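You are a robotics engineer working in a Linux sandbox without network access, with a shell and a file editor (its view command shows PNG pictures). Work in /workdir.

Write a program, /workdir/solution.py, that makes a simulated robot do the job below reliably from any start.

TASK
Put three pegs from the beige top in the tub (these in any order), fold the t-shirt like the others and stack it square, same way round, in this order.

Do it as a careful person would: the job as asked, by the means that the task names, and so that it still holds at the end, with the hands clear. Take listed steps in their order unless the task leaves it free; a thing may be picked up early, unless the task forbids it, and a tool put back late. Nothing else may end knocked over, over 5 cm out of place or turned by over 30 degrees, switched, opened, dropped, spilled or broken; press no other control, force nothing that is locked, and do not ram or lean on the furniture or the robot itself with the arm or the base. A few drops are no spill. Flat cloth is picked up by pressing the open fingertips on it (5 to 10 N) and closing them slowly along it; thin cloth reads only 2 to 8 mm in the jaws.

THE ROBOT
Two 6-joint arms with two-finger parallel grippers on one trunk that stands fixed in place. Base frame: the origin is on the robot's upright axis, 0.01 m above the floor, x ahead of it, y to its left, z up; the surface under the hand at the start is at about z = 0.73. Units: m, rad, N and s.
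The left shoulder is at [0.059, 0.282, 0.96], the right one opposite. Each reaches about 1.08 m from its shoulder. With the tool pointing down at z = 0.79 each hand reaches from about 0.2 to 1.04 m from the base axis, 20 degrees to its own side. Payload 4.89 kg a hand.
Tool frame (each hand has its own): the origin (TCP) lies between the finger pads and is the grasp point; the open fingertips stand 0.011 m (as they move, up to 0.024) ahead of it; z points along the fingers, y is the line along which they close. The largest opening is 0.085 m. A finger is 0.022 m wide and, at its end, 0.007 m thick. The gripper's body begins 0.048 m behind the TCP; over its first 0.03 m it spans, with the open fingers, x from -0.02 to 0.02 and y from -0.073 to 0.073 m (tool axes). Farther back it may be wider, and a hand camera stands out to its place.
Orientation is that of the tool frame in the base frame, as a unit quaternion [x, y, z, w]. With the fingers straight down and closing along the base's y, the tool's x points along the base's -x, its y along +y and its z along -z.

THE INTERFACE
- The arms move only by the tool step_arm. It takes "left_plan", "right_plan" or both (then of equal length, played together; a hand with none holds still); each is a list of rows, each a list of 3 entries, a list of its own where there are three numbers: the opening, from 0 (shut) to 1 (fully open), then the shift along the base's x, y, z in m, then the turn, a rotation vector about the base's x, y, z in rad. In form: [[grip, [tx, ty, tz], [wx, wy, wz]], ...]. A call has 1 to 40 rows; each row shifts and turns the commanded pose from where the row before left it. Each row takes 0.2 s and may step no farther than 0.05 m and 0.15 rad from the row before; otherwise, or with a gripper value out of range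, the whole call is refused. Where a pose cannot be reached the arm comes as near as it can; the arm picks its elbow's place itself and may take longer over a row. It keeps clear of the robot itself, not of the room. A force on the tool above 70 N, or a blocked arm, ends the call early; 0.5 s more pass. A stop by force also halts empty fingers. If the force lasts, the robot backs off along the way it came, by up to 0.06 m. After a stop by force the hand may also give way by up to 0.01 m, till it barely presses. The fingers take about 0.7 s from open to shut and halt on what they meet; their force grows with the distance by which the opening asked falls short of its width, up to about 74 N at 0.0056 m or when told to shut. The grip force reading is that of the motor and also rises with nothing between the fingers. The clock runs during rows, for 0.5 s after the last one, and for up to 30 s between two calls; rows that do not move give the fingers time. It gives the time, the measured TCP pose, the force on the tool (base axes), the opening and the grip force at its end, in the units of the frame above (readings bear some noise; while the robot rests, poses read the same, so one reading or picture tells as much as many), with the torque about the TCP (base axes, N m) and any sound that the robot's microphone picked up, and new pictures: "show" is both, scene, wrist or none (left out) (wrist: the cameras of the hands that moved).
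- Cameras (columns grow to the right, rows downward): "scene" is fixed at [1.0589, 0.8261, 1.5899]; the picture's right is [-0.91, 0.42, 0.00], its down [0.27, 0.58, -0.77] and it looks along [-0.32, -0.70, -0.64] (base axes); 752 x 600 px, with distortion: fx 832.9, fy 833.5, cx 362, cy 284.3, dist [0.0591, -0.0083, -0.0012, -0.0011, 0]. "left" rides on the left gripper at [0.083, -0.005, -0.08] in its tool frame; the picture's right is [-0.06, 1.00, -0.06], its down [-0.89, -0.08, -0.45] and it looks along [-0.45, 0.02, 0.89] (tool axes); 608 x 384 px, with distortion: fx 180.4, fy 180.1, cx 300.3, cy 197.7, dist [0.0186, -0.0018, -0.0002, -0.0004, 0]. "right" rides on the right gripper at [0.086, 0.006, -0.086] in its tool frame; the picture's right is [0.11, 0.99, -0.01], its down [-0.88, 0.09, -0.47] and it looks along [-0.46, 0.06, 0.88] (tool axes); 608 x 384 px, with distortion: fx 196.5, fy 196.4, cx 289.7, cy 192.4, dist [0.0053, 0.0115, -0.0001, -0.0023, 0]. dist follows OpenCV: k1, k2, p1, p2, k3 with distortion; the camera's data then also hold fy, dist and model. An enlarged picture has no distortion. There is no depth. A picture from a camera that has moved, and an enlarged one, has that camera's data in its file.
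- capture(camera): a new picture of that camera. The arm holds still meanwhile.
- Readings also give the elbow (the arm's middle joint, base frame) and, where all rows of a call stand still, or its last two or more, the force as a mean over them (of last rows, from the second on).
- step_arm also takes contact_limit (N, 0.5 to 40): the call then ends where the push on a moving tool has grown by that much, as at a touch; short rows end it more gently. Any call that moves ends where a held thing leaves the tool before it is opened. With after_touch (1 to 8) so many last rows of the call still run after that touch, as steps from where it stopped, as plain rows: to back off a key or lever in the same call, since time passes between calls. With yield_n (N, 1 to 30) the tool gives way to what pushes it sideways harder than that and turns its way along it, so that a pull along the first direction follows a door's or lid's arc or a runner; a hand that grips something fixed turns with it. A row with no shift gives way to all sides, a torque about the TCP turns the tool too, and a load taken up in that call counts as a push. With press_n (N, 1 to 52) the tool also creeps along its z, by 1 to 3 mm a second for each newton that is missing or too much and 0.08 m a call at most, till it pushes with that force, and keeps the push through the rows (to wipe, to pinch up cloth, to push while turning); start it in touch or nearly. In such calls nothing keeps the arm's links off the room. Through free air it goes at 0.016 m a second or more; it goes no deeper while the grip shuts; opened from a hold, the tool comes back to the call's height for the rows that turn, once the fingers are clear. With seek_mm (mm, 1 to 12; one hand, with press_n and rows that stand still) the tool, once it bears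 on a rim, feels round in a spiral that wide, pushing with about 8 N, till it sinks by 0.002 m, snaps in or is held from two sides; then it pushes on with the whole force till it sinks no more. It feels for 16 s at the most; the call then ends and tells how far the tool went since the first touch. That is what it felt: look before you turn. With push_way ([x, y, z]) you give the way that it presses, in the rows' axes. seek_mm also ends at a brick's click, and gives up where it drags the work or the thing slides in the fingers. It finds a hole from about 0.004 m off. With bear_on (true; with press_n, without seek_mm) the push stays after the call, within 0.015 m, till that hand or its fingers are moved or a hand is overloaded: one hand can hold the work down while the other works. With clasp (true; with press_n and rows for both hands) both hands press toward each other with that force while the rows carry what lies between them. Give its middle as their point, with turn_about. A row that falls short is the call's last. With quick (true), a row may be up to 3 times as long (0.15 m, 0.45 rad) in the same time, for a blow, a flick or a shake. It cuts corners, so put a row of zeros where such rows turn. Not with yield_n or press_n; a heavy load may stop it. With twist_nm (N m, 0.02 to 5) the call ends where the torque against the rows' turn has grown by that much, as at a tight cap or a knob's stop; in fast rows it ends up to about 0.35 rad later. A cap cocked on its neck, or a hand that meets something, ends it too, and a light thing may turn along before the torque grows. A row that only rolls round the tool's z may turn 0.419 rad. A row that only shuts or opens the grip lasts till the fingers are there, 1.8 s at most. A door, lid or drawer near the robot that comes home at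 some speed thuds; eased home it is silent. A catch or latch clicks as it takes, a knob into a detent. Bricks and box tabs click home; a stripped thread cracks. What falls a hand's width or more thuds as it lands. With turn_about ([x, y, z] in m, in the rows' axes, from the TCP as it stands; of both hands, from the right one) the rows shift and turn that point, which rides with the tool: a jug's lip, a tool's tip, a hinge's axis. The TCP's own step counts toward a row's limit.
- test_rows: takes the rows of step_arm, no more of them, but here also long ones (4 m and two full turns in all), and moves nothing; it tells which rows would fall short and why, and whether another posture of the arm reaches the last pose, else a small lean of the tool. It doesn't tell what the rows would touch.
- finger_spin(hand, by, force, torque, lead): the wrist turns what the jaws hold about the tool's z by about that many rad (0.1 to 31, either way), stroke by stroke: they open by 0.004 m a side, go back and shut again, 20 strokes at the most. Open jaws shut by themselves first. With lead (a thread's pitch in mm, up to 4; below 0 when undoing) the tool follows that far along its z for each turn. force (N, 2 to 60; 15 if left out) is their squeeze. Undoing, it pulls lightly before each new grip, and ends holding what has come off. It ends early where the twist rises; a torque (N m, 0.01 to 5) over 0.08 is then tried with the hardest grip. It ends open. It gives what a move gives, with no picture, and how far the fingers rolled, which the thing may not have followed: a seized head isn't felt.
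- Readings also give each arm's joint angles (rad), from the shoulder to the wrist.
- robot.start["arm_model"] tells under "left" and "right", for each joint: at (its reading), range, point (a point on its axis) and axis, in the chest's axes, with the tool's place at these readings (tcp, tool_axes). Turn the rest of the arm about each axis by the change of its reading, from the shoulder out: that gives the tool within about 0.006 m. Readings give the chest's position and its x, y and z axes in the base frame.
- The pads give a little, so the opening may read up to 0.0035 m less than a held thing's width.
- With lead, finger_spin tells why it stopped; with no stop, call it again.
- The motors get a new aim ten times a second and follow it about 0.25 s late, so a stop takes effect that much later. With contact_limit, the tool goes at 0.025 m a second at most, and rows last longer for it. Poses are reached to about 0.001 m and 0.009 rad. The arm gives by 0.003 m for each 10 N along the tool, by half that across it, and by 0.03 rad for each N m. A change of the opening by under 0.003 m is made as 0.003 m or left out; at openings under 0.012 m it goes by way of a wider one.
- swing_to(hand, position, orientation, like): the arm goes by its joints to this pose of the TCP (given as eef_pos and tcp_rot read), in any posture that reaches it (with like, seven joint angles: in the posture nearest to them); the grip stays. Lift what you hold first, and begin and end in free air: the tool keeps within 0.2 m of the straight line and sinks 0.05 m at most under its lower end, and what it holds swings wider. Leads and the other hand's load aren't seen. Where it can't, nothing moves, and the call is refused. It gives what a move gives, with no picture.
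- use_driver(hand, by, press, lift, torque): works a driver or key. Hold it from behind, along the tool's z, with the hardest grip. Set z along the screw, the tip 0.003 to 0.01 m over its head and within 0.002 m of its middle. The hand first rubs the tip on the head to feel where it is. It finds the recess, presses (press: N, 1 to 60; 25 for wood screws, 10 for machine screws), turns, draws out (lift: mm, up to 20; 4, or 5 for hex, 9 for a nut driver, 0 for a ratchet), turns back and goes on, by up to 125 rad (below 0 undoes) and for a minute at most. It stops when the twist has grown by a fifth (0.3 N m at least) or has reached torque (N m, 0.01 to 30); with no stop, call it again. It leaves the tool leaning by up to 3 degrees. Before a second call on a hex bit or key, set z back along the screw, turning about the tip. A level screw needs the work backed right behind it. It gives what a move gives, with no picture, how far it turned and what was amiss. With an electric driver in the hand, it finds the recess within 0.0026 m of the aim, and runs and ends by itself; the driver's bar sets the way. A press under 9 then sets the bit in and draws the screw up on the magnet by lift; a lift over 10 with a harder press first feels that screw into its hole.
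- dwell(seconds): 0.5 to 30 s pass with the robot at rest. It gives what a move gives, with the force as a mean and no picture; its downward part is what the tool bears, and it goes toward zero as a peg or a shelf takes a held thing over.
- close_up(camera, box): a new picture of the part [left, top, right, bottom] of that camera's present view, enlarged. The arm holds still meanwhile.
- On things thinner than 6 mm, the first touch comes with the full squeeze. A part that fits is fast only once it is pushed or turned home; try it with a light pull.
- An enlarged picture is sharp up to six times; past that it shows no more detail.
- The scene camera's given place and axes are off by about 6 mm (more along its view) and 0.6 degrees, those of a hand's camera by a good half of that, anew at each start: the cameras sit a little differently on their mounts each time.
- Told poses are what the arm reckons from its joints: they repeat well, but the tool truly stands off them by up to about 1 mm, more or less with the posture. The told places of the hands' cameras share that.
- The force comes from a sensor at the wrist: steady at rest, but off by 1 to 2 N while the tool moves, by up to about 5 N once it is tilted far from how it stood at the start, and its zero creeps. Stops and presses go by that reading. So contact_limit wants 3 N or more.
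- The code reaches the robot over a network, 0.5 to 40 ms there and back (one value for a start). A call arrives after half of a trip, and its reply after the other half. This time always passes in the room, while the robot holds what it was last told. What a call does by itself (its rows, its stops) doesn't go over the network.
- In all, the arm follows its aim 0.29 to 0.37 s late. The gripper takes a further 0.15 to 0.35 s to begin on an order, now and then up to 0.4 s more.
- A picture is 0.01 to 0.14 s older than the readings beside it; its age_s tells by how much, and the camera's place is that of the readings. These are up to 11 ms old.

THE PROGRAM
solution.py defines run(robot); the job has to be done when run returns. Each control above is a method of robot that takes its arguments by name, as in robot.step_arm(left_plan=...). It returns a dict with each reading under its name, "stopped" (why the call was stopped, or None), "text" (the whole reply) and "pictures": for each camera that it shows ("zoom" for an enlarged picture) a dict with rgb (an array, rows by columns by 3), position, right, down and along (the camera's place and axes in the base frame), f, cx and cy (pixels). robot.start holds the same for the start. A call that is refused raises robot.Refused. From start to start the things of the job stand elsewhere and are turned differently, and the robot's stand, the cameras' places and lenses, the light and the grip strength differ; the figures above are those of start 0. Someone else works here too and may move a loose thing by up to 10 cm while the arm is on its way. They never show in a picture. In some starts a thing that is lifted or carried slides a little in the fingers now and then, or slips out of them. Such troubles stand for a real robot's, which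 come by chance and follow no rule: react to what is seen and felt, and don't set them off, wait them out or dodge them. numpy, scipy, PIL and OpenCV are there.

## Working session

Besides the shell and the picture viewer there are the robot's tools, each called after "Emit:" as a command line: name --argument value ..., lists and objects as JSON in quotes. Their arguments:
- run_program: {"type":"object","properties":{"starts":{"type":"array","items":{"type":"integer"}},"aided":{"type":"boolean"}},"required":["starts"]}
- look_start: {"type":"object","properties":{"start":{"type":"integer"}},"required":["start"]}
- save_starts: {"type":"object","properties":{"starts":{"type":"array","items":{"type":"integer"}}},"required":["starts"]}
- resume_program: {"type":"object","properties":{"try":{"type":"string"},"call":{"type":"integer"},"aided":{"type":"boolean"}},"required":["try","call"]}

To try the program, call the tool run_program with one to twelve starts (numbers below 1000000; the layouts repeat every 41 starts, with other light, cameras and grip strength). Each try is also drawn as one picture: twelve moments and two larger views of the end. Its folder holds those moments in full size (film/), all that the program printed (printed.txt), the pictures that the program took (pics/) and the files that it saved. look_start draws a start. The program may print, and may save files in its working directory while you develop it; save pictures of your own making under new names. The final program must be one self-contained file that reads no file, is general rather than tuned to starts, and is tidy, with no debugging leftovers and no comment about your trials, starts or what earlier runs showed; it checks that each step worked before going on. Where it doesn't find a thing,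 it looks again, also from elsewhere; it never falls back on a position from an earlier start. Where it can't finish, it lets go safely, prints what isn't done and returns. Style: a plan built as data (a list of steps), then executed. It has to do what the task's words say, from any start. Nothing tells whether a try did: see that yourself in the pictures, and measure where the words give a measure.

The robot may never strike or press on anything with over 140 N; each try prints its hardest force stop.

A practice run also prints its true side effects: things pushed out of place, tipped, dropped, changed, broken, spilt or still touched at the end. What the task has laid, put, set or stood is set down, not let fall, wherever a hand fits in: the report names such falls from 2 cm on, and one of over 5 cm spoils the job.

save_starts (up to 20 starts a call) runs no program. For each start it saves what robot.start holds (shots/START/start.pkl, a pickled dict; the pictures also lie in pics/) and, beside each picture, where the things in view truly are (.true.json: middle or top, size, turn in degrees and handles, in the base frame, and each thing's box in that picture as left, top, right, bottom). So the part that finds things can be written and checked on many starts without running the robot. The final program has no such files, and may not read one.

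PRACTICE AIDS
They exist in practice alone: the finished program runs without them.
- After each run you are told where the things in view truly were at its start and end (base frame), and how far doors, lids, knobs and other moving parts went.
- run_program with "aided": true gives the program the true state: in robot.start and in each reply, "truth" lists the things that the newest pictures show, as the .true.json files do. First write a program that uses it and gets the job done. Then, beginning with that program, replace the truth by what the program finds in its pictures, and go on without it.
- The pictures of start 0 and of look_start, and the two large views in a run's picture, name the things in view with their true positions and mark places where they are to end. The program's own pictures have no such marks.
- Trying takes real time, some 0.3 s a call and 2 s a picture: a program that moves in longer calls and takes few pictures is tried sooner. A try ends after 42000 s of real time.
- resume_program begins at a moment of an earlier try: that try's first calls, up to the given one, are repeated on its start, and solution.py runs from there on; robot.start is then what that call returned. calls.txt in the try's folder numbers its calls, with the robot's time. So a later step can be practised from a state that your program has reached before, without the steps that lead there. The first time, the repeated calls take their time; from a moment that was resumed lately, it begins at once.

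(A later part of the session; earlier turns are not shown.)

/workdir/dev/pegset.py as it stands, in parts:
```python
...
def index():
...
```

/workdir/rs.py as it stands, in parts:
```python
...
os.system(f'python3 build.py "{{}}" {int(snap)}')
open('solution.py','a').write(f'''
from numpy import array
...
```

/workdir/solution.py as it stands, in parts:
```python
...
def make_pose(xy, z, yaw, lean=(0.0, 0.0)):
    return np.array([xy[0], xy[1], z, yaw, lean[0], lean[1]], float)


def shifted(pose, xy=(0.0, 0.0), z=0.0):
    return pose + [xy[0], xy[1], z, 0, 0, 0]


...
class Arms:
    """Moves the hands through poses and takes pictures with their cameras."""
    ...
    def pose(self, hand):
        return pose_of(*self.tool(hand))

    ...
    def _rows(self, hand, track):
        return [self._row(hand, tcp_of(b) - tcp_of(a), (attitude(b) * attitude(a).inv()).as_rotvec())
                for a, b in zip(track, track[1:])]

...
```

```bash
cd /workdir && cat src/d_job.py
```

```text
# ---------------------------------------------------------------- the job

PEGS = 3
TUB_HEIGHT = 0.03
PILE_HEIGHT = 0.036
HEM_GRIP = HALF_BODY - 0.02     # each hand holds the hem this far from its middle
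CUFF_GRIP = 0.118               # a cuff is taken this far down the shirt, near its top corner
OPEN_CUFF = 0.193               # an open sleeve reaches at least this far from the middle
OPEN_HEM = 0.103                # and an open corner of the hem this far
SLIDE_OFF = 0.035               # opened fingers slide this far to leave the hem
OVERHANG = 0.046                # the folded shirt is slid this far over the table's edge
PARTED = 0.05                   # the jaws part this far to leave it on the pile


class Job:
    """What is known of the table and the things on it, and the steps of the work."""

    def __init__(self, robot):
        self.arms = Arms(robot)
        self.z = 0.74           # the table's height, until it has been felt
        self.table = None       # origin on the near edge, u across the table
        self.shirt_at = None    # the middle of the shirt while it lies face up
        self.tub = None
        self.pile = None
        self.lie = None         # how the shirt lies: origin at its collar or fold, u to its hem
        self.packet = None      # the folded shirt

    # ------------------------------------------------------------ looking

    def travel(self, hand, pose, gap=None):
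        self.arms.travel(hand, pose, self.z + 0.09, gap)

    def view(self, hand, points, height, zoom=True):
        """A top view of the region round the points, taken from where the hand is."""
        z, centre = self.z + height, (points.min(0) + points.max(0)) / 2
        picture = self.arms.picture(hand, points if zoom else None, z)
        half = np.ptp(points, axis=0).max() / 2 + 0.1
        return TopView(picture, self.arms.mounts[hand], centre, z, half, table=self.table)

    def look(self, points, height=0.003, zoom=True, **wishes):
        """The same, taken from above the points."""
        hand, pose = self.arms.viewpoint(points, self.z + height, **wishes)
        self.travel(hand, pose)
        return self.view(hand, points, height, zoom)

    def find(self, thing, points, height=0.003, **wishes):
        """Looks till a thing shows whole: first where it is expected, then round about."""
        middle = points.mean(0)
        elsewhere = [Frame(middle, 0).box(-0.2, 0.2, y - 0.25, y + 0.25) for y in (0, 0.2, -0.2)]
        for attempt in range(6):
            view = self.look(points, height, zoom=attempt == 0, **wishes)
            blob = getattr(view, thing)()
            if view.whole(blob):
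                return view, blob
            wishes = {"hands": wishes.get("hands", HANDS)}
            if blob is not None:
                points = bounding_box(view.xy[blob], 0.0).corners(0.05)
            elif elsewhere:
                points = elsewhere.pop(0)
        raise Trouble(f"the {thing} cannot be seen")

    def find_tub(self, near, **wishes):
        region = Frame(near, self.table.yaw).box(-0.1, 0.1, -0.1, 0.1)
        view, blob = self.find("tub", region, TUB_HEIGHT, **wishes)
        self.tub = fit_box(view.outline(blob), self.tub.frame.yaw if self.tub else self.table.yaw)
        return view

    def find_pile(self, near):
        region = Frame(near, self.table.yaw).box(-0.14, 0.14, -0.14, 0.14)
        self.pile = fit_pile(*self.find("pile", region, PILE_HEIGHT - 0.006, hands=("right",)))

    def find_edge(self, guess, depth, turns, above):
        region = guess.box(-depth, 0.02, -0.22, 0.22)
        for rise in (0.26, 0.34, 0.42):
            view = self.look(region, 0, zoom=False, above=above, lowest=rise)
            edge = find_table_edge(view, guess, depth, turns)
            if edge:
                return edge
        raise Trouble("the table's edge cannot be seen")

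    def survey(self):
        """Finds the table's edges and height, trues the cameras and finds tub and pile."""
        ahead = Frame((0.83, self.arms.pose("right")[1] + 0.08), 0)
        view, blob = self.find("shirt", ahead.box(-0.26, 0.24, -0.3, 0.3))
        self.shirt_at = view.xy[blob].mean(0)
        hem = Frame((view.xy[blob][:, 0].min(), self.shirt_at[1]), 0)
        turns = np.radians(np.arange(-25, 25.1, 0.5))
        self.table = self.find_edge(hem.moved(0.06), 0.2, turns, hem.at(0.04, 0))
        self.feel_table()
        for hand in HANDS:
            self.true_camera(hand)
        self.table = self.find_edge(self.table.moved(0.04), 0.1, turns / 5, self.table.at(0.04, 0))
        by_wall = self.table.moved(0.25, -0.42, np.pi / 2)
        self.arms.fence = self.find_edge(by_wall, 0.3, [0], self.table.at(0.2, -0.2))
        note("fence", self.table.local(self.arms.fence.origin))
        self.find_pile(self.shirt_at - 0.32 * self.table.v)
        self.find_tub(self.shirt_at + 0.29 * self.table.v)

    def feel_table(self):
        """Touches a bare spot to learn the table's height."""
        view = self.look(self.table.box(0, 0.2, 0, 0.36), zoom=False)
        room = ndimage.distance_transform_edt(view.bare()) * view.cell
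        detour = np.linalg.norm(view.xy - self.table.at(0.05, 0.2), axis=-1)
        spot = view.peak(np.minimum(room, 0.045) - 0.1 * detour)
        hand, (pose,) = handiest(lambda hand: [make_pose(spot, self.z + 0.035, 0)])
        self.travel(hand, pose, gap=0.0)
        if not self.arms.move(hand, shifted(pose, z=-0.07), speed=0.02, contact_limit=4):
            raise Trouble("the table was not felt")
        self.z = self.arms.pose(hand)[2] - 0.001

    def true_camera(self, hand):
        """Looks at one place from four sides to learn how the camera really sits."""
        centre = self.table.at(0.1, 0.08 if hand == "left" else -0.02)
        region = Frame(centre, self.table.yaw).box(-0.07, 0.07, -0.11, 0.11)
        pictures = []
        for yaw, lowest in ((-1.6, 0.24), (-0.5, 0.38), (0.5, 0.2), (1.6, 0.3)):
            self.travel(*self.arms.viewpoint(region, self.z, (hand,), yaws=[yaw * SIDE[hand]], lowest=lowest))
            pictures.append(self.arms.raw_picture(hand))
        self.arms.mounts[hand].calibrate(pictures, centre, self.z + 0.005, self.table)

    # ------------------------------------------------------------ pegs

    def stow_pegs(self):
        """Lays pegs side by side in the tub till all three show in it."""
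        laid = 0
        for _ in range(10):
            inside = find_springs(self.find_tub(self.tub.frame.origin), self.tub)
            note("springs", len(inside), "laid", laid)
            if min(laid, len(inside)) >= PEGS:
                return
            peg = self.loose_peg()
            if peg is None:
                break
            hand = min(HANDS, key=lambda hand: max(length(place - shoulder(hand)[:2])
                                                   for place in (peg.origin, self.tub.frame.origin)))
            taken = self.tub.frame.local(inside)[:, 0]
            slot = max((0.021, 0.0, -0.021), key=lambda u: np.abs(taken - u).min(initial=0.014))
            if self.take_peg(hand, peg) and self.lay_peg(hand, slot):
                laid += 1
        if peg or max(laid, len(inside)) < PEGS:
            raise Trouble("not all three pegs are in the tub")

    def loose_peg(self):
        """Looks the table over, beginning at the tub, till a peg shows."""
        beside = self.table.moved(0, self.table.local(self.tub.frame.origin)[1])
        for u, v in ((0.1, -0.08), (0.1, 0.08), (0.28, -0.14), (0.3, 0.08), (0.1, -0.28), (0.3, -0.32)):
            view = self.look(beside.moved(u, v).box(-0.11, 0.11, -0.13, 0.13), 0.008)
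            pegs = [peg for peg in find_pegs(view, self.tub) if beside.local(peg.origin)[1] < 0.22]
            if pegs:
                return max(pegs, key=lambda peg: length(peg.origin - self.tub.frame.origin))
        return None

    def peg_pose(self, hand, xy, height, yaw):
        yaw = nearest_turn(yaw, -SIDE[hand] * 0.9)
        pose = leaned(hand, make_pose(xy, self.z + 0.06, yaw), heading(yaw), most=0.3)
        pose[2] = self.z + height + FINGER / 2 * np.sin(length(pose[4:]))
        return leaned(hand, pose)

    def take_peg(self, hand, peg):
        """Looks again from close above, then takes the peg; tells whether it is held."""
        for _ in range(3):
            over = leaned(hand, shifted(self.peg_pose(hand, peg.origin, 0, peg.yaw), z=0.09))
            self.travel(hand, over, gap=0.026)
            bars = find_pegs(self.view(hand, peg.box(-0.06, 0.06, -0.08, 0.08), 0.008), self.tub)
            if not bars:
                return False
            expected = peg.origin
            peg = min(bars, key=lambda bar: length(bar.origin - expected))
            if length(peg.origin - expected) < 0.008:
                break
        if self.jaw_room(peg) < 0.009 and self.jaw_room(peg.moved(0, 0, np.pi / 2)) > OPEN / 2:
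            self.draw_peg_clear(hand, peg)
            return False
        grasp = self.peg_pose(hand, peg.origin, 0.003, peg.yaw)
        self.shut_on_peg(hand, grasp, np.clip(2 * self.jaw_room(peg) - 0.006, 0.019, 0.026), 0.007)
        self.arms.move(hand, leaned(hand, shifted(grasp, z=0.042)), speed=0.12)
        return self.holds_peg(hand)

    def jaw_room(self, frame):
        """How far a finger may open along a frame's v before it would land on the tub's rim."""
        u, v = np.abs(frame.local(self.tub.border())).T
        return np.min(v, where=u < FINGER / 2 + 0.002, initial=0.1) - 0.011

    def shut_on_peg(self, hand, grasp, gap, shut):
        self.arms.move(hand, shifted(grasp, z=0.038), gap=gap)
        self.arms.move(hand, grasp, speed=0.025, contact_limit=6)
        if self.arms.pose(hand)[2] < grasp[2] + 0.005:
            self.arms.set_jaws([hand], shut)

    def draw_peg_clear(self, hand, peg):
        """Takes a peg that lies close along the tub by its ends and draws it away."""
        grasp = self.peg_pose(hand, peg.origin, -0.003, peg.yaw + np.pi / 2)
        self.shut_on_peg(hand, grasp, OPEN, 0.064)
        away = -0.022 * np.sign(peg.local(self.tub.frame.origin)[1]) * peg.v
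        self.arms.move(hand, shifted(self.arms.pose(hand), away, 0.001), speed=0.05)
        self.let_go([hand], gap=OPEN)

    def holds_peg(self, hand):
        return 0 < self.arms.asked_gap[hand] < 0.009 < self.arms.gap(hand) < 0.02

    def lay_peg(self, hand, slot):
        """Carries the peg low over the rim and, if the tub is still there, sets it on its floor."""
        for _ in range(4):
            tub = self.tub
            rest = self.peg_pose(hand, tub.frame.at(slot, 0), 0.008, tub.frame.yaw + np.pi / 2)
            over = leaned(hand, shifted(rest, z=0.037))
            self.arms.move(hand, over)
            if not self.holds_peg(hand):
                return False
            view = self.view(hand, tub.corners(0.04), TUB_HEIGHT, zoom=False)
            yellow = view.morph(view.yellow, cv2.MORPH_OPEN, 0.012)
            within = view.area(yellow & view.inside(tub.corners()))
            astray = view.area(yellow & ~view.inside(tub.corners(0.008)))
            note("yellow", within, astray)
            if within > 0.001 and astray < 0.1 * within:
                self.arms.move(hand, rest, speed=0.025, contact_limit=4)
                if self.arms.pose(hand)[2] < rest[2] + 0.015:
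                    self.arms.set_jaws([hand], 0.019)
                    self.arms.move(hand, over, speed=0.12)
                    return True
                self.arms.move(hand, over, speed=0.12)
            self.find_tub(tub.frame.origin, hands=(hand,))
        raise Trouble("a peg could not be set in the tub")

    # ------------------------------------------------------------ handling cloth

    def pinch_pose(self, hand, xy, closing, near_yaw=0.0, dip=0.0):
        """Fingertips on the cloth, the jaws closing along a way; dip lowers the hind finger."""
        yaw = nearest_turn(bearing(closing) + np.pi / 2, near_yaw)
        pose = make_pose(xy, self.z + 0.004, yaw, dip * closing)
        pose = leaned(hand, pose, heading(yaw), span=EASY_STRETCH)
        return leaned(hand, shifted(pose, z=FINGER / 2 * np.sin(length(pose[4:]))), most=1.0)

    def pinch(self, poses, gap, toward):
        """Scoops up an edge of the cloth with each hand at its pose; tells whether all hold some."""
        empty = list(poses)
        if len(poses) == 1:
            self.travel(empty[0], shifted(poses[empty[0]], z=0.025), gap=gap)
        else:
            for hand in HANDS:
                self.arms.park(hand, self.z + 0.09)
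            self.arms.follow({hand: [leaned(hand, shifted(poses[hand], z=0.08))] for hand in HANDS}, gap=gap)
        for force in (6, 8, 10):
            self.arms.follow({hand: [shifted(poses[hand], z=0.006)] for hand in empty})
            self.arms.press_and_shut(empty, force, toward)
            empty = [hand for hand in empty if not self.holds_cloth(hand)]
            if not empty:
                return True
            gap += 0.006
            self.arms.follow({hand: [shifted(pose, z=0.025) for pose in (self.arms.pose(hand), poses[hand])]
                              for hand in empty})
            self.arms.set_jaws(empty, gap)
        self.let_go(list(poses))
        return False

    def holds_cloth(self, *hands):
        return all(self.arms.asked_gap[hand] < 0.001 < self.arms.gap(hand) < 0.015 for hand in hands)

    def let_go(self, hands, slide=None, height=0.005, gap=0.018):
        """Opens the jaws and rises; a slide at some height off the cloth's edge uncurls that edge."""
        self.arms.set_jaws(hands, gap)
        paths = {}
        for hand in hands:
            off = self.arms.pose(hand)
            if slide is not None:
                off = skimming(leaned(hand, shifted(off, slide)), gap, self.z + height)
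            paths[hand] = [off, leaned(hand, shifted(off, z=0.06), most=1.0)]
        self.arms.follow(paths, speed=0.12)

    def slide(self, spot, height, shift):
        """Slides the shirt over the table under the open fingertips."""
        lie = self.lie
        hand, ends = handiest(lambda hand: [self.pinch_pose(hand, xy, lie.v) for xy in (spot, spot + shift)])
        lean = max((pose[4:] for pose in ends), key=length)
        over = make_pose(spot, self.z + height, nearest_turn(lie.yaw, 0), lean)
        self.travel(hand, over, gap=0.07)
        self.arms.move(hand, shifted(over, z=-height - 0.01), speed=0.025, contact_limit=3)
        end = shifted(self.arms.pose(hand), shift)
        self.arms.move(hand, end, leaned(hand, shifted(end, z=0.06)), speed=0.07)
        self.lie = Frame(lie.origin + shift, lie.yaw)

    def comb(self, *ends):
        """Draws the fingertips along just above the flat shirt, which rolls open a flap lying on it."""
        ends = self.lie.world(ends)
        upright = [make_pose(xy, self.z, nearest_turn(bearing(ends[1] - ends[0]), 0)) for xy in ends]
        hand, poses = handiest(lambda hand: [leaned(hand, pose, span=EASY_STRETCH) for pose in upright])
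< truncated lines 289-428 >
...        break

    # ------------------------------------------------------------ folding

    def outline(self, half_width):
        """The outline of the shirt at its full length, in the frame it lies in."""
        view, blob = self.find("shirt", self.lie.box(-0.03, 0.39, -half_width, half_width), 0.008,
                               above=self.lie.at(0.16, 0), lowest=0.3)
        edge = self.lie.local(view.outline(blob))
        hem = edge[edge[:, 0] > 0.3, 1]
        if not hem.min(initial=0) < 0 < hem.max(initial=0):
            raise Trouble("the shirt no longer lies straight")
        return edge

    def fold_sides(self):
        """Turns in whatever lies beyond the fold lines, and looks after each move."""
        edge = self.outline(CUFF_TOP[1] + 0.03)
        for side, part in product((1, -1), (self.sleeve_fold, self.flap_fold, self.hem_fold)):
            for attempt in range(1 if part == self.flap_fold else 4):
                fold = part(side, edge * [1, side])
                if fold is None:
                    break
                if attempt == 3:
                    raise Trouble("the sides do not stay folded")
                self.turn_in(side, *fold)
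                edge = self.outline(np.abs(edge[:, 1]).max() + 0.03)
                note("strip", part.__name__, np.round(1000 * spans(edge, (0.04, 0.11, 0.18, 0.26, 0.33))).astype(int).tolist())
        self.lie = fit_folded(self.lie.world(edge), self.lie.yaw).near_end()

    def sleeve_fold(self, side, points):
        """Where and how deeply to take a sleeve that is still out, where to lay it, and how high to go."""
        upper = points[points[:, 0] < 0.19]
        cuff = spans(points, [CUFF_GRIP])[0, 1]
        u, v = (CUFF_GRIP, cuff) if cuff > 0.115 else upper[upper[:, 1].argmax()]
        if v < 0.11:
            return None
        v = min(v, self.room(self.lie, side, u - 0.025, u + 0.025) - 0.033)
        line = self.pile.width / 2 + (0.013 if side > 0 else 0.004)
        slack = np.interp(v, (0.14, 0.19), (0.0, 0.012))
        bite = np.clip(v - HALF_BODY, 0.014, 0.026)
        return (u, v), bite, (u, 2 * line - v + bite + slack), max(v - bite - 0.078, 0.045)

    def flap_fold(self, _side, points):
        """The same for a hem corner that has come only part of the way; it is taken by its very end."""
        end, (_, v) = hem_corner(points)
        if not 0.088 < v < OPEN_HEM:
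            return None
        return (end - 0.008, v), 0.036, (end - 0.02, self.pile.width - HALF_BODY + 0.03), 0.005

    def hem_fold(self, _side, points):
        """The same for a hem corner that has not come along with its sleeve."""
        end, (u, v) = hem_corner(points)
        if v < OPEN_HEM:
            return None
        return (u, v), 0.024, (end - 0.025, self.pile.width - HALF_BODY + 0.024), 0.04

    def turn_in(self, side, edge, bite, goal, rise):
        """Scoops up the cloth at a point of its edge and lays it over toward the middle."""
        lie, gap = self.lie, bite + 0.01
        inward = -side * lie.v
        spot = lie.at(edge[0], side * (edge[1] - bite + gap / 2))
        end = make_pose(lie.at(goal[0], side * goal[1]), self.z + 0.03, lie.yaw, -0.8 * inward)
        hand, (grasp, _) = handiest(lambda hand: [self.pinch_pose(hand, spot, inward, dip=0.05), end])
        note("turn_in", hand, np.round(lie.local(lie.origin + grasp[4:]), 2), np.round(lie.local(lie.origin + leaned(hand, end)[4:]), 2))
        if not self.pinch({hand: grasp}, gap, inward):
            return
        held = self.arms.pose(hand)
        arc = [shifted(held + (end - held) * (1 - cos) / 2, 0.17 * rise * sin * inward, rise * sin)
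               for cos, sin in heading(np.linspace(0, np.pi, 9)[1:]).T]
        self.arms.move(hand, *[leaned(hand, pose) for pose in arc], speed=0.14)
        self.let_go([hand], 0.045 * inward, 0.012)

    def shoulder_pose(self, hand, grip, frame, u, height, lean=0.0):
        """A grip is how far down the shirt and how far aside the hand holds its shoulder."""
        deeper, v = grip
        pose = make_pose(frame.at(u + (deeper if lean >= 0 else -deeper), v), self.z + height,
                         frame.yaw - SIDE[hand] * np.pi / 2, lean * frame.u - 0.08 * SIDE[hand] * frame.v)
        return leaned(hand, leaned(hand, pose, frame.v, most=0.3 + abs(lean)), frame.u)

    def carry_shoulders(self, grips, frame, stations):
        """Takes both shoulders through stations (u, height, lean); tells whether they are still held."""
        self.arms.follow({hand: [self.shoulder_pose(hand, grip, frame, *station) for station in stations]
                          for hand, grip in grips.items()}, speed=0.12)
        return self.holds_cloth(*HANDS)

    def take_shoulders(self):
        """Takes the strip by the corners beside its collar and gives each hand's grip."""
        for _ in range(4):
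            points = self.lie.world(self.outline(0.12))
            lie = self.lie = fit_folded(points, self.lie.yaw).near_end()
            margin = self.table.local(lie.origin)[0]
            if margin < 0.008:
                self.slide(lie.at(0.24, 0), 0.03, (0.03 - margin) * lie.u)
                continue
            edge = lie.local(points)
            asides = spans(edge, [0.045])[0, ::-1] + [-0.014, 0.014]
            slants = np.clip(spans(edge[:, ::-1], asides)[:, 0] - 0.009, 0, 0.03)
            grips = dict(zip(HANDS, zip(slants, asides)))
            note("grips", grips)
            poses = {hand: self.shoulder_pose(hand, grips[hand], lie, 0.016, 0.006, 0.06) for hand in HANDS}
            if self.pinch(poses, 0.044, lie.u):
                if self.carry_shoulders(grips, lie, [(0.025, 0.02)]):
                    return grips
                self.let_go(HANDS, -0.02 * lie.u)
        raise Trouble("the shoulders were not caught")

    def fold_half(self):
        """Lays the shoulders over on the hem, by a low way that keeps the sleeves from swinging open."""
        grips = self.take_shoulders()
        taut = (grips["left"][1] - grips["right"][1]) / 2 + 0.002
        grips = {hand: (grips[hand][0], SIDE[hand] * taut) for hand in HANDS}
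        hem = self.lie.moved(0.25 - self.table.local(self.lie.origin)[0])
        if not self.carry_shoulders(grips, hem, [(-0.315, 0.03), (-0.255, 0.11), (-0.2, 0.14)]):
            raise Trouble("a shoulder slipped from the fingers")
        hem = self.find_hem(hem)
        self.carry_shoulders(grips, hem, [(-0.122, 0.123, -0.1), (-0.062, 0.087, -0.3),
                                          (-0.025, 0.054, -0.4), (-0.017, 0.035, -0.4)])
        self.let_go(HANDS, 0.05 * hem.u, 0.016, gap=0.025)
        self.lie = hem.moved(-0.155)
        self.packet = self.look_at_packet()
        if np.abs(np.subtract(self.packet[1:], self.pile[1:])).max() > 0.04:
            raise Trouble("the shirt has not folded to the size of the others")

    def find_hem(self, expected):
        """The middle of the strip's hem; each hand's camera sees the corner on its side."""
        corners = []
        for hand in HANDS:
            view = self.view(hand, expected.box(-0.08, 0.04, -0.1, 0.1), 0.008, zoom=False)
            blob = view.shirt()
            if blob is None:
                return expected
            points = expected.local(view.outline(blob)) * [1, SIDE[hand]]
            end = spans(points[:, ::-1], [0.04])[0, 1]
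            corners.append((end, SIDE[hand] * spans(points, [end - 0.03])[0, 1]))
        note("hem", corners)
        u, v = np.clip(np.mean(corners, 0), -0.025, 0.025)
        return expected.moved(u, v, v / 0.2)

    def look_at_packet(self):
        region = self.lie.box(-0.03, 0.21, -0.12, 0.12)
        view, blob = self.find("shirt", region, 0.016, hands=("right",), lowest=0.3)
        packet = fit_folded(view.outline(blob), self.lie.yaw)
        self.lie = packet.near_end()
        note("packet", packet[1:], self.table.local(self.lie.origin), self.lie.yaw - self.table.yaw)
        return packet

    # ------------------------------------------------------------ stacking

    def stacking_ways(self, overhang, skew, pitch, steep):
        """Poses to take the packet by its fold, lift it over the pile, lay it down and leave it.

        The hand is turned by skew against the packet.  It points below the level by pitch
        as it takes hold and by steep as it lets go.  The packet hangs from the fingers, so
        it is lowered beyond the pile's collar end and laid back over the pile in an arc.
        Cloth bulges round the lower finger, so that one stays put as the jaws part and is
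        then drawn out along its length.
        """
        def at(frame, u, height, nose_down, back=0.0):
            level = make_pose((0, 0), 0, frame.yaw + skew - np.pi / 2, np.pi / 2 * heading(frame.yaw + skew))
            turned = pose_of(np.zeros(3), Rotation.from_rotvec([*(nose_down * frame.v), 0]) * attitude(level))
            place = frame.at(u, 0.015 * np.sin(skew)) - back * heading(frame.yaw + skew * np.cos(nose_down))
            return make_pose(place, self.z + height, nearest_turn(turned[3], level[3], 2 * np.pi), turned[4:])

        lie, pile, top = self.lie, self.pile.frame, PILE_HEIGHT
        bite = min(overhang - 0.003 - FINGER / 2 * abs(np.sin(skew)), 0.042)
        end = bite - self.pile.length / 2 - 0.002
        beyond = 0.115 + 0.035 * max(steep - 0.8, 0)
        take = [at(lie, bite, 0.12, pitch, bite + 0.02),
                at(lie, bite, 0.014, pitch, bite + 0.02),
                at(lie, bite, 0.014, pitch)]
        lift = [at(lie, bite + 0.02, 0.075, pitch),
                at(lie, bite + 0.05, top + 0.19, pitch),
                at(pile, beyond, top + 0.19, steep - 0.22)]
        lay = [at(pile, beyond, top + 0.12, steep - 0.19),
               at(pile, 0.06, top + 0.102, steep - 0.15),
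               at(pile, 0.01, top + 0.078, steep - 0.1),
               at(pile, end + 0.02, top + 0.046, steep),
               at(pile, end, top + 0.022, steep)]
        ahead, high = end + PARTED / 2 * np.sin(steep), top + 0.022 + PARTED / 2 * max(np.cos(steep), 0.3)
        back, up = (bite + 0.025) * heading(min(steep, 1.3))
        leave = [at(pile, ahead, high, steep),
                 at(pile, ahead, high + up, steep, back),
                 at(pile, ahead, top + 0.15, max(steep, 1.2), back)]
        return take, lift, lay, leave

    def choose_ways(self, overhang):
        """The straightest and most level ways of stacking that the arm can follow."""
        choices = product(np.arange(-3, 3) * 0.15, (0.12, 0.27, 0.42), (0.44, 0.8, 1.1, 1.3, 1.5, 1.65, 1.8))
        for choice in sorted(choices, key=lambda choice: np.abs(choice) @ [1, 1.1, 0.7]):
            ways = self.stacking_ways(overhang, *choice)
            if self.arms.can_follow("right", [pose for way in ways for pose in way]):
                note("choice", choice, overhang)
                return ways
        raise Trouble("the arm cannot bring the shirt to the pile")

    def take_packet(self):
        """Slides the fold out over the table's edge and takes it by its faces; gives the ways on."""
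        for _ in range(4):
            overhang = -self.table.local(self.lie.origin)[0]
            if overhang < 0.025:
                self.slide(self.lie.at(0.08, 0), 0.045, (overhang - OVERHANG) * self.lie.u)
            seen = self.look_at_packet()
            self.lie = seen.frame.moved(seen.length / 2 - max(seen.length, self.packet.length - 0.006))
            overhang = -self.table.local(self.lie.origin)[0]
            if overhang < 0.025:
                continue
            take, *ways_on = self.choose_ways(overhang)
            self.arms.move("right", *take[:2], gap=OPEN)
            self.arms.move("right", take[2], speed=0.06)
            self.arms.set_jaws(["right"], 0)
            if self.holds_cloth("right"):
                return ways_on
            self.arms.set_jaws(["right"], OPEN)
            self.arms.move("right", take[1], take[0])
        raise Trouble("the folded shirt was not caught")

    def stack(self):
        self.find_pile(self.pile.frame.origin)
        lift, lay, leave = self.take_packet()
        self.arms.move("right", *lift, speed=0.14)
        if not self.holds_cloth("right"):
            raise Trouble("the folded shirt slipped from the fingers")
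        self.arms.move("right", *lay, speed=0.08)
        self.arms.open_while_moving("right", leave[0], PARTED)
        self.arms.move("right", *leave[1:], speed=0.08)

    def check_stack(self):
        """Compares the edges of the laid shirt with those of the pile."""
        pile = self.pile
        view, blob = self.find("shirt", pile.corners(0.04), PILE_HEIGHT + 0.018, hands=("right",), lowest=0.3)
        edge = pile.frame.local(view.outline(blob))
        beyond = np.array([-edge.min(0), edge.max(0)]) - [pile.length / 2, pile.width / 2]
        note("result", np.round(fit_folded(edge, 0)[1:], 3), np.round(1000 * beyond.T.ravel()), round(fit_folded(edge, 0).frame.yaw, 2), "pile", np.round(pile[1:], 3))
        if np.abs(beyond).max() > 0.025:
            raise Trouble("the shirt does not lie square on the pile")
        print(f"The shirt is stacked, its edges within {1000 * np.abs(beyond).max():.0f} mm of the pile's.")

    def stand_clear(self):
        """Sets down on the table whatever is still held and takes the hands away."""
        arms = self.arms
        held = {hand: arms.pose(hand) for hand in HANDS if self.holds_peg(hand) or self.holds_cloth(hand)}
        if held and self.table:
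            shift = max(0.0, *(0.2 - self.table.local(pose[:2])[0] for pose in held.values())) * self.table.u
            ways = {hand: [leaned(hand, shifted(pose, shift, drop)) for drop in (0, self.z + 0.008 - pose[2])]
                    for hand, pose in held.items()}
            arms.follow(ways, contact_limit=5)
            self.let_go(list(held), gap=0.025)
        for hand in HANDS:
            arms.park(hand, self.z + 0.15)


PLAN = [
    ("look the table over", Job.survey),
    ("put the three pegs in the tub", Job.stow_pegs),
    ("open out the shirt's hem", Job.open_hem),
    ("open out its cuffs", Job.open_cuffs),
    ("turn the shirt face down", Job.turn_over),
    ("lay it clear for folding", Job.settle),
    ("spread its sleeves", Job.spread_sleeves),
    ("fold its sides in", Job.fold_sides),
    ("fold the collar over to the hem", Job.fold_half),
    ("stack the shirt on the pile", Job.stack),
    ("make sure that it lies square", Job.check_stack),
]


def run(robot):
    job = Job(robot)
    for index, (_, step) in enumerate(PLAN):
        try:
            step(job)
        except (Trouble, ValueError, robot.Refused) as trouble:
            print(f"Stopped: {trouble}. Not done: {'; '.join(name for name, _ in PLAN[index:])}.")
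            break
    try:
        job.stand_clear()
    except (Trouble, robot.Refused) as trouble:
        print(f"The hands could not be taken clear: {trouble}.")
```

```bash
cd /workdir && sed -n 285,432p src/d_job.py
```

```text
        """Draws the fingertips along just above the flat shirt, which rolls open a flap lying on it."""
        ends = self.lie.world(ends)
        upright = [make_pose(xy, self.z, nearest_turn(bearing(ends[1] - ends[0]), 0)) for xy in ends]
        hand, poses = handiest(lambda hand: [leaned(hand, pose, span=EASY_STRETCH) for pose in upright])
        first, last = (skimming(pose, 0.012, self.z + 0.0082) for pose in poses)
        self.travel(hand, shifted(first, z=0.03), gap=0.012)
        self.arms.move(hand, first, last, leaned(hand, shifted(last, z=0.06)), speed=0.1)

    def comb_cuff(self, side, begin, end):
        end = min(end, self.room(self.lie, side, 0.08, 0.15) - 0.02)
        self.comb((0.108, side * begin), (0.115, side * end))

    def room(self, frame, side, near, far):
        """How far the table is free of tub and pile to one side of a frame's u axis."""
        u, v = frame.local(np.vstack([self.tub.border(), self.pile.border()])).T
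        return np.min(side * v, where=(u > near) & (u < far) & (side * v > 0), initial=0.3)

    def free_range(self, frame):
        """How far the spread shirt may shift to the right and to the left of a frame."""
        parts = ((0.03, 0.14, CUFF_TOP[1]), (0.14, 0.19, 0.2), (0.19, 0.4, HALF_BODY + 0.02))
        return [side * min(self.room(frame, side, near, far) - half for near, far, half in parts)
                for side in (-1, 1)]

    # ------------------------------------------------------------ turning the shirt over

    def look_at_front(self):
        """Finds how the shirt lies face up and gives its outline."""
        region = Frame(self.shirt_at, self.table.yaw).box(-0.22, 0.2, -0.24, 0.24)
        view, blob = self.find("shirt", region, above=self.shirt_at - 0.1 * self.table.u)
        self.shirt_at = view.xy[blob].mean(0)
        self.lie = fit_shirt(view, blob, self.table.yaw + np.pi)
        return self.lie.local(view.outline(blob))

    def open_hem(self):
        """Combs out a corner of the hem that lies turned over."""
        corners = np.array([(SHIRT_LENGTH, -HALF_BODY), (SHIRT_LENGTH, HALF_BODY)])
        for _ in range(4):
            edge = self.look_at_front()
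            folds = [edge[np.linalg.norm(edge - corner, axis=1).argmin()] for corner in corners]
            corner, fold = max(zip(corners, folds), key=lambda pair: length(pair[0] - pair[1]))
            depth = length(corner - fold)
            note("corner", depth)
            if depth < 0.028:
                return
            out = (corner - fold) / depth
            self.comb(fold - (depth + 0.025) * out, corner + 0.015 * out)
        raise Trouble("the hem does not lie open")

    def open_cuffs(self):
        """Combs out a cuff that lies turned over; a whole sleeve falls open as the shirt is lifted."""
        edge = self.look_at_front()
        for side, _ in product((1, -1), range(2)):
            folds = spans(edge * [1, side], [0.085, 0.11])[:, 1]
            if folds.min() > 0.142 and folds.max() < OPEN_CUFF:
                note("front cuff", side, folds)
                self.comb_cuff(side, 2 * folds.min() - CUFF_TOP[1] - 0.017, 0.21)
                edge = self.look_at_front()

    def take_hem(self):
        """Lifts the hem a little with a hand near each of its corners."""
        for _ in range(4):
            edge, lie = self.look_at_front(), self.lie
            margin = self.table.local(lie.world(edge))[:, 0].min()
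            note("hem margin", margin)
            if margin < 0.012:
                self.slide(lie.at(0.15, 0), 0.025, (0.03 - margin) * self.table.u)
                continue
            poses = {}
            for hand in HANDS:
                v = -SIDE[hand] * HEM_GRIP
                spot = lie.at(spans(edge[:, ::-1], [v])[0, 1] - 0.005, v)
                poses[hand] = self.pinch_pose(hand, spot, -lie.u, -SIDE[hand] * np.pi / 2, dip=0.06)
            if self.pinch(poses, 0.03, -lie.u):
                self.arms.follow({hand: [shifted(poses[hand], z=0.07)] for hand in HANDS}, speed=0.15)
                if self.holds_cloth(*HANDS):
                    return
                back = {hand: [shifted(poses[hand], 0.02 * lie.u, 0.012)] for hand in HANDS}
                self.arms.follow(back, speed=0.1)
                self.let_go(HANDS, SLIDE_OFF * lie.u)
        raise Trouble("the hem was not caught")

    def lane(self):
        """Where to lay the turned shirt: between pile and tub, near both arms."""
        lane = self.table.moved(0.025, self.table.local(self.shirt_at)[1])
        right, left = self.free_range(lane)
        note("lane", right, left)
        return lane.moved(0, max(left - 0.035, min(left - 0.01, (left + right) / 2)))

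    def turn_over(self):
        """Hangs the shirt by its hem before the table's edge and draws it back on, face down."""
        def at(hand, u, height):
            place, yaw = lane.at(u, SIDE[hand] * HEM_GRIP), lane.yaw - SIDE[hand] * np.pi / 2
            return leaned(hand, make_pose(place, self.z + height, yaw))

        def through(stations, speed):
            self.arms.follow({hand: [at(hand, *station) for station in stations] for hand in HANDS}, speed)

        self.take_hem()
        lane, end = self.lane(), SHIRT_LENGTH - 0.028
        while end > 0.2 and not all(reaches(hand, at(hand, end + SLIDE_OFF, 0.02)) for hand in HANDS):
            end -= 0.005
        through([(0.055, 0.15), (0.025, 0.3), (-0.105, 0.37), (-0.095, 0.22)], 0.2)
        through([(0.025, 0.2), (0.155, 0.124), (end - 0.03, 0.03), (end, 0.016)], 0.08)
        self.let_go(HANDS, SLIDE_OFF * lane.u)
        self.lie = lane.moved(end + 0.028 - SHIRT_LENGTH)

    def look_at_back(self):
        """Finds how the turned shirt lies and gives its outline; only its front has stripes."""
        view, blob = self.find("shirt", self.lie.world(OUTLINE * [1.15, 1.1] - [0.03, 0]))
        self.lie = fit_shirt(view, blob, self.lie.yaw)
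        if view.red[view.inside(self.lie.box(0.08, SHIRT_LENGTH, -HALF_BODY, HALF_BODY))].mean() < 0.8:
            raise Trouble("the shirt does not lie spread on its face")
        return self.lie.local(view.outline(blob))

    def settle(self):
        """Slides the shirt till it lies clear of the table's edge, the tub and the pile."""
        for attempt in range(3):
            edge, lie = self.look_at_back(), self.lie
            margin = self.table.local(lie.at(0, np.array([-0.06, 0.06])))[:, 0].min()
            right, left = self.free_range(lie.moved(max(0.02 - margin, 0)))
            ahead = 0.025 - margin if margin < 0.008 else 0.0
            aside = min(left - 0.01, (left + right) / 2) if min(left, -right) < 0.005 else 0.0
            note("settle margin", margin, right, left)
            shift = ahead * lie.u + np.clip(aside, -0.04, 0.04) * lie.v
            if length(shift) < 0.012 or attempt == 2:
                return edge
            self.slide(lie.at(0.175, 0) + 0.07 * shift / length(shift), 0.015, shift)

    def spread_sleeves(self):
        """Combs open the cuffs that have flopped over; one that lies underneath is left as it is."""
        edge = self.look_at_back()
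        for side in (1, -1):
            for reach in (0.145, 0.21, 0.21):
                note("cuff", side, spans(edge * [1, side], [0.11, 0.135])[:, 1])
                if (spans(edge * [1, side], [0.11, 0.135])[:, 1] > [OPEN_CUFF, OPEN_CUFF - 0.015]).all():
                    break
                before = self.lie
                self.comb_cuff(side, 0.1, reach)
                edge = self.look_at_back()
                dragged = side * before.local(self.lie.at(0.11, 0))[1]
                note("dragged", dragged)
                if dragged > 0.015:
                    edge = self.settle()
                    break

    # ------------------------------------------------------------ folding

    def outline(self, half_width):
```

```bash
cd /workdir && cat src/a_geom.py; ls runs | grep '^116'; tail -30 runs/116_start34/calls.txt | cut -c1-300; cat runs/116_start34/printed.txt
```

```text
"""Pegs into the tub, then the t-shirt folded like those on the pile and stacked on it.

The shirt lies face up, so it is first turned over by drawing it across the table's near
edge.  Its sides are folded onto its back and its collar is folded over to the hem, which
brings the chest to the top.  That packet is slid to the table's edge, taken by its fold
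and laid on the pile, collar on collar.

A pose is [x, y, z, yaw, lean_x, lean_y]: the place of the shut fingertips, the hand's turn
about the vertical, and the way (length: the angle) that the fingers point off straight down.
"""
from collections import namedtuple
from itertools import combinations, product

import cv2
import numpy as np
from scipy import ndimage, optimize
from scipy.spatial.transform import Rotation

HANDS = ("left", "right")
SIDE = {"left": 1, "right": -1}
OTHER = {"left": "right", "right": "left"}
OPEN = 0.085        # widest gap of the jaws
FINGER = 0.022      # width of a finger
TIP = 0.023         # nearly shut fingertips stand this far ahead of the TCP
ROW_TIME, ROW_TURN, MOST_ROWS = 0.2, 0.145, 40
UPPER_ARM = 0.425
WALL_MARGIN = 0.057  # least distance of the arm's joints from the table's end by the wall
STRETCH = 0.803     # most that is asked of upper arm and forearm together
EASY_STRETCH = STRETCH - 0.015
DOWN = Rotation.from_quat([0, 1, 0, 0])


class Trouble(Exception):
    """A step cannot be finished."""


# ---------------------------------------------------------------- geometry

def heading(angle):
    return np.array([np.cos(angle), np.sin(angle)])


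def bearing(vector):
    return float(np.arctan2(vector[1], vector[0]))


def length(vector):
    return float(np.linalg.norm(vector))


def nearest_turn(angle, to, period=np.pi):
    """The angle, shifted by whole periods to lie nearest to another."""
    return to + (angle - to + period / 2) % period - period / 2


class Frame:
    """Axes on the table: u ahead, v to the left of it."""

    def __init__(self, origin, yaw):
        self.origin, self.yaw = np.array(origin[:2], float), float(yaw)
        self.u, self.v = heading(yaw), heading(yaw + np.pi / 2)

    def at(self, u, v):
        return self.origin + np.multiply.outer(u, self.u) + np.multiply.outer(v, self.v)

    def world(self, points):
        points = np.asarray(points)
        return self.at(points[..., 0], points[..., 1])

    def local(self, points):
        return (np.asarray(points) - self.origin) @ np.array([self.u, self.v]).T

    def moved(self, u, v=0.0, turn=0.0):
        return Frame(self.at(u, v), self.yaw + turn)

    def box(self, u0, u1, v0, v1):
        return self.world([(u0, v0), (u1, v0), (u1, v1), (u0, v1)])


class Box(namedtuple("Box", "frame length width")):
    """A rectangle about its frame's origin, its length along u."""

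    def corners(self, margin=0.0):
        u, v = self.length / 2 + margin, self.width / 2 + margin
        return self.frame.box(-u, u, -v, v)

    def border(self):
        return np.linspace(self.corners(), np.roll(self.corners(), 1, 0), 12).reshape(-1, 2)

    def near_end(self):
        return self.frame.moved(-self.length / 2)


def make_pose(xy, z, yaw, lean=(0.0, 0.0)):
    return np.array([xy[0], xy[1], z, yaw, lean[0], lean[1]], float)


def shifted(pose, xy=(0.0, 0.0), z=0.0):
    return pose + [xy[0], xy[1], z, 0, 0, 0]


def attitude(pose):
    lean = Rotation.from_rotvec([pose[5], -pose[4], 0])
    return lean * Rotation.from_rotvec([0, 0, pose[3]]) * DOWN


def fingers_of(pose):
    return attitude(pose).apply([0, 0, 1])


def tcp_of(pose):
    return pose[:3] - TIP * fingers_of(pose)


def skimming(pose, gap, z):
    """The pose with the lowest corner of the fingertips at height z."""
    across, closing, _ = np.abs(attitude(pose).as_matrix()[2])
    return shifted(pose, z=z - pose[2] + FINGER / 2 * across + (gap / 2 + 0.007) * closing)


def pose_of(tcp, rotation):
    fingers = rotation.apply([0, 0, 1])
    lean = heading(bearing(fingers)) * np.arctan2(length(fingers[:2]), -fingers[2])
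    upright = Rotation.from_rotvec([-lean[1], lean[0], 0]) * rotation
    tip = tcp + TIP * fingers
    return make_pose(tip, tip[2], bearing(upright.apply([-1, 0, 0])), lean)


def shoulder(hand):
    return np.array([0.06, SIDE[hand] * 0.42, 0.96])


def arm_shape(hand, tip, fingers):
    """The arm's pan, and how far out and up its forearm ends, for one or many fingertip places."""
    wrist = tip - (0.242 + TIP) * fingers - shoulder(hand)
    radius = np.maximum(np.hypot(wrist[..., 0], wrist[..., 1]), 0.14)
    pan = np.arctan2(wrist[..., 1], wrist[..., 0]) + SIDE[hand] * np.arcsin(0.133 / radius)
    link = np.cross(fingers, np.stack([-np.sin(pan), np.cos(pan), 0 * pan], -1))
    joint = wrist - 0.1 * link / np.linalg.norm(link, axis=-1, keepdims=True)
    return pan, joint[..., 0] * np.cos(pan) + joint[..., 1] * np.sin(pan), joint[..., 2]


def stretch(hand, tip, fingers):
    return np.hypot(*arm_shape(hand, tip, fingers)[1:])


def pose_stretch(hand, pose):
    return float(stretch(hand, pose[:3], fingers_of(pose)))


def reaches(hand, pose):
    return pose_stretch(hand, pose) <= STRETCH


def leaned(hand, pose, way=None, most=0.8, span=STRETCH):
    """The pose with the fingers leaning outward (or along way) as far as reach calls for."""
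    outward = heading(bearing(pose[:3] - shoulder(hand)))
    step = 0.02 * (outward if way is None else way * np.sign(way @ outward))
    pose, limit = pose.copy(), max(most + 0.02, length(pose[4:]))
    for _ in range(120):
        spent = way is not None and length(pose[4:]) >= most and pose[4:] @ step >= 0
        if spent or pose_stretch(hand, pose) <= span:
            break
        lean = pose[4:] + step
        pose[4:] = lean * limit / max(length(lean), limit)
    return pose


def handiest(poses_for):
    """The hand that reaches the first of its poses and stretches and leans least, and those poses."""
    def strain(hand):
        poses = poses_for(hand)
        return (not reaches(hand, poses[0]),
                sum(pose_stretch(hand, pose) + 0.3 * length(pose[4:]) for pose in poses))

    hand = min(HANDS, key=strain)
    return hand, poses_for(hand)
116_start30
116_start31
116_start32
116_start33
116_start34
116_start35
116_start36
116_start37
116_start38
116_start39
116_start40
178 345.1 s close_up
179 345.1 s test_rows
180 345.1 s test_rows
181 345.2 s test_rows
182 345.2 s test_rows
183 345.2 s test_rows
184 345.2 s test_rows
185 345.2 s test_rows
186 345.2 s test_rows
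187 345.2 s test_rows
188 350.8 s step_arm
189 352.5 s step_arm
190 354.7 s step_arm
191 361.8 s step_arm
192 366.2 s step_arm
193 368.7 s step_arm
194 371.3 s step_arm
195 372.1 s step_arm
196 372.1 s close_up
197 373.1 s step_arm
198 373.1 s capture
199 374.0 s step_arm
200 374.0 s capture
201 374.9 s step_arm
202 374.9 s capture
203 375.8 s step_arm
204 375.8 s capture
205 376.7 s step_arm
206 376.7 s capture
207 377.5 s step_arm
Stopped: the shirt cannot be seen. Not done: make sure that it lies square.
```

```bash
cd /workdir && python3 - <<'EOF'
s = open('old/final_116.py').read()
s = s[:s.index('def run(robot):')]
s += '''
def run(robot):
    np.set_printoptions(precision=3, suppress=True, linewidth=150)
    print(robot.start["text"])
    arms = Arms(robot)
    p = arms.pose("right")
    print("pose", p)
    print([ (j["at"], j["range"]) for j in robot.start["arm_model"]["right"]["joints"]] if "arm_model" in robot.start and "joints" in robot.start["arm_model"]["right"] else robot.start.get("arm_model"))
    rest = make_pose((0.5, -0.4), 1.06, 0.8)
    for name, track in (("rest", np.linspace(p, rest, 30)), ("up", np.linspace(p, shifted(p, z=0.1), 5)),
                        ("rest+2pi", np.linspace(p, rest + [0,0,0,2*np.pi,0,0], 30)), ("rest-2pi", np.linspace(p, rest - [0,0,0,2*np.pi,0,0], 30))):
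        try:
            print(name, robot.test_rows(right_plan=arms._rows("right", track))["text"])
        except robot.Refused as e:
            print(name, "refused", e)
    r = robot.step_arm(right_plan=arms._rows("right", np.linspace(p, rest, 40)))
    print(r["text"])
'''
open('solution.py','w').write(s)
EOF
```

```text
(no output)
```

Emit:
resume_program --try "116_start34" --call 194

```text
start 34: the program ran to its end; ended at 372 s after 7 calls; force stops 0; side effects: none; picture: runs/117_start34/film.png
truly, at the start (base frame, m): peg middle [0.728, 0.03, 0.754], turned -116.0 degrees; shirt tub top [0.864, 0.077, 0.753], turned -106.0 degrees; peg middle [0.808, -0.036, 0.754], turned -117.0 degrees; peg middle [0.794, 0.138, 0.754], turned -119.0 degrees; striped t-shirt middle [0.834, -0.215, 0.752], its own corners (two of the hem, then the upper outer ends) [[0.653, -0.08, 0.752], [0.652, -0.349, 0.754], [0.921, -0.425, 0.753], [0.923, -0.006, 0.753]], the middle of its top edge [0.995, -0.216, 0.751], 100% lying open; tub middle [0.864, 0.077, 0.765], turned -106.0 degrees
truly, at the end (base frame, m): peg middle [0.889, 0.07, 0.758], turned -106.0 degrees; shirt tub top [0.864, 0.077, 0.753], turned -106.0 degrees; peg middle [0.869, 0.077, 0.758], turned -106.0 degrees; peg middle [0.845, 0.084, 0.758], turned -106.0 degrees; striped t-shirt middle [0.836, -0.544, 0.804], its own corners (two of the hem, then the upper outer ends) [[0.852, -0.612, 0.8], [0.812, -0.632, 0.803], [0.876, -0.546, 0.798], [0.793, -0.56, 0.804]], the middle of its top edge [0.838, -0.628, 0.806], 25% lying open; folded blue t-shirt middle [0.831, -0.548, 0.778]; folded green t-shirt middle [0.825, -0.554, 0.759]
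 0.0007], [-0.0005, 0.001, 1.0]], 'slides': [False, False, False, False, False, False, False], 'tcp': [0.5347, 0.1681, 0.0542], 'tool_axes': [[-1.0, 0.0004, -0.0005], [0.0004, 1.0, -0.001], [0.0005, -0.001, -1.0]]}, 'right': {'at': [0.19426, 0.07313, 0.0, 1.82335, 1.89665, 1.5687, 0.19548], 'range': [[-2.96706, 2.96706], [-1.65806, 1.95477], [0.0, 0.0], [0.03491, 2.86234], [-1.15192, 4.76475], [-2.96706, 2.96706], [-3.05433, 3.05433]], 'point': [[0.06, -0.42, 0.0], [0.0334, -0.2846, 0.0], [0.0334, -0.2846, 0.0], [0.0891, -0.4071, 0.4239], [0.4535, -0.3355, 0.2985], [0.429, -0.2108, 0.2985], [0.5271, -0.1913, 0.1985]], 'axis': [[0.0, 0.0, 1.0], [-0.193, 0.9812, 0.0], [0.0, 0.0, 0.0], [-0.193, 0.9812, 0.0], [0.193, -0.9812, 0.0], [-0.9812, -0.193, -0.0002], [-0.0002, 0.0021, -1.0]], 'slides': [False, False, False, False, False, False, False], 'tcp': [0.5271, -0.191, 0.0564], 'tool_axes': [[-1.0, 0.0013, 0.0002], [0.0013, 1.0, 0.0021], [-0.0002, 0.0021, -1.0]]}}
rest right hand would fall short: row 1, 2, 3, 4, 5, 6, 7, 8, 9, 10, 11, 12, 13, 14, 15, 16, 17, 18, 19, 20, 21, 22, 23, 24, 25, 26, 27, 28, 29 (row 1: joint 6 at its end (1 is at the shoulder); short by 0.003 m and 0.035 rad; another posture of the arm reaches the last pose)
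up every row is in reach
rest+2pi every row is in reach
rest-2pi right hand would fall short: row 1, 2, 3, 4, 5, 6, 7, 8, 9, 10, 11, 22, 23, 24, 25, 26, 27, 28, 29 (row 1: joint 6 at its end (1 is at the shoulder); short by 0.01 m and 0.262 rad; another posture of the arm reaches the last pose)
clock: 372.4
left_eef_pos: [0.5006, 0.4602, 1.083]
left_tcp_rot: [0.39, 0.921, -0.002, 0.003]
left_contact_force: [-0.3, 0.7, -0.5]
left_moment: [-0.1, -0.03, -0.01]
left_finger_gap: 0.0252
left_grip_force: 0.0
left_joint angles: [-0.401, -0.159, 0.0, 1.869, 1.71, 1.564, -1.204]
left_elbow: [0.0011, 0.3871, 1.3798]
right_eef_pos: [0.8211, -0.4441, 0.9594]
right_tcp_rot: [0.981, -0.025, 0.076, 0.177]
right_contact_force: [1.6, 0.4, 0.0]
right_moment: [-0.07, 0.2, -0.11]
right_finger_gap: 0.0504
right_grip_force: 0.1
right_joint angles: [-0.101, 0.634, 0.0, 1.295, 2.117, 1.911, 3.058]
right_elbow: [0.3109, -0.439, 1.302]
right hand out of reach, approached as far as the arm can: row 2 (row 2: joint 6 at its end (1 is at the shoulder); short by 0.009 m and 0.07 rad)
right joints allow a turn about the tool's z of: [0.0, -6.109]
chest position: [0.0002, 0.0, 0.9599]
chest axes: [[1.0, 0.0, -0.0001], [0.0, 1.0, -0.0001], [0.0001, 0.0001, 1.0]]
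```

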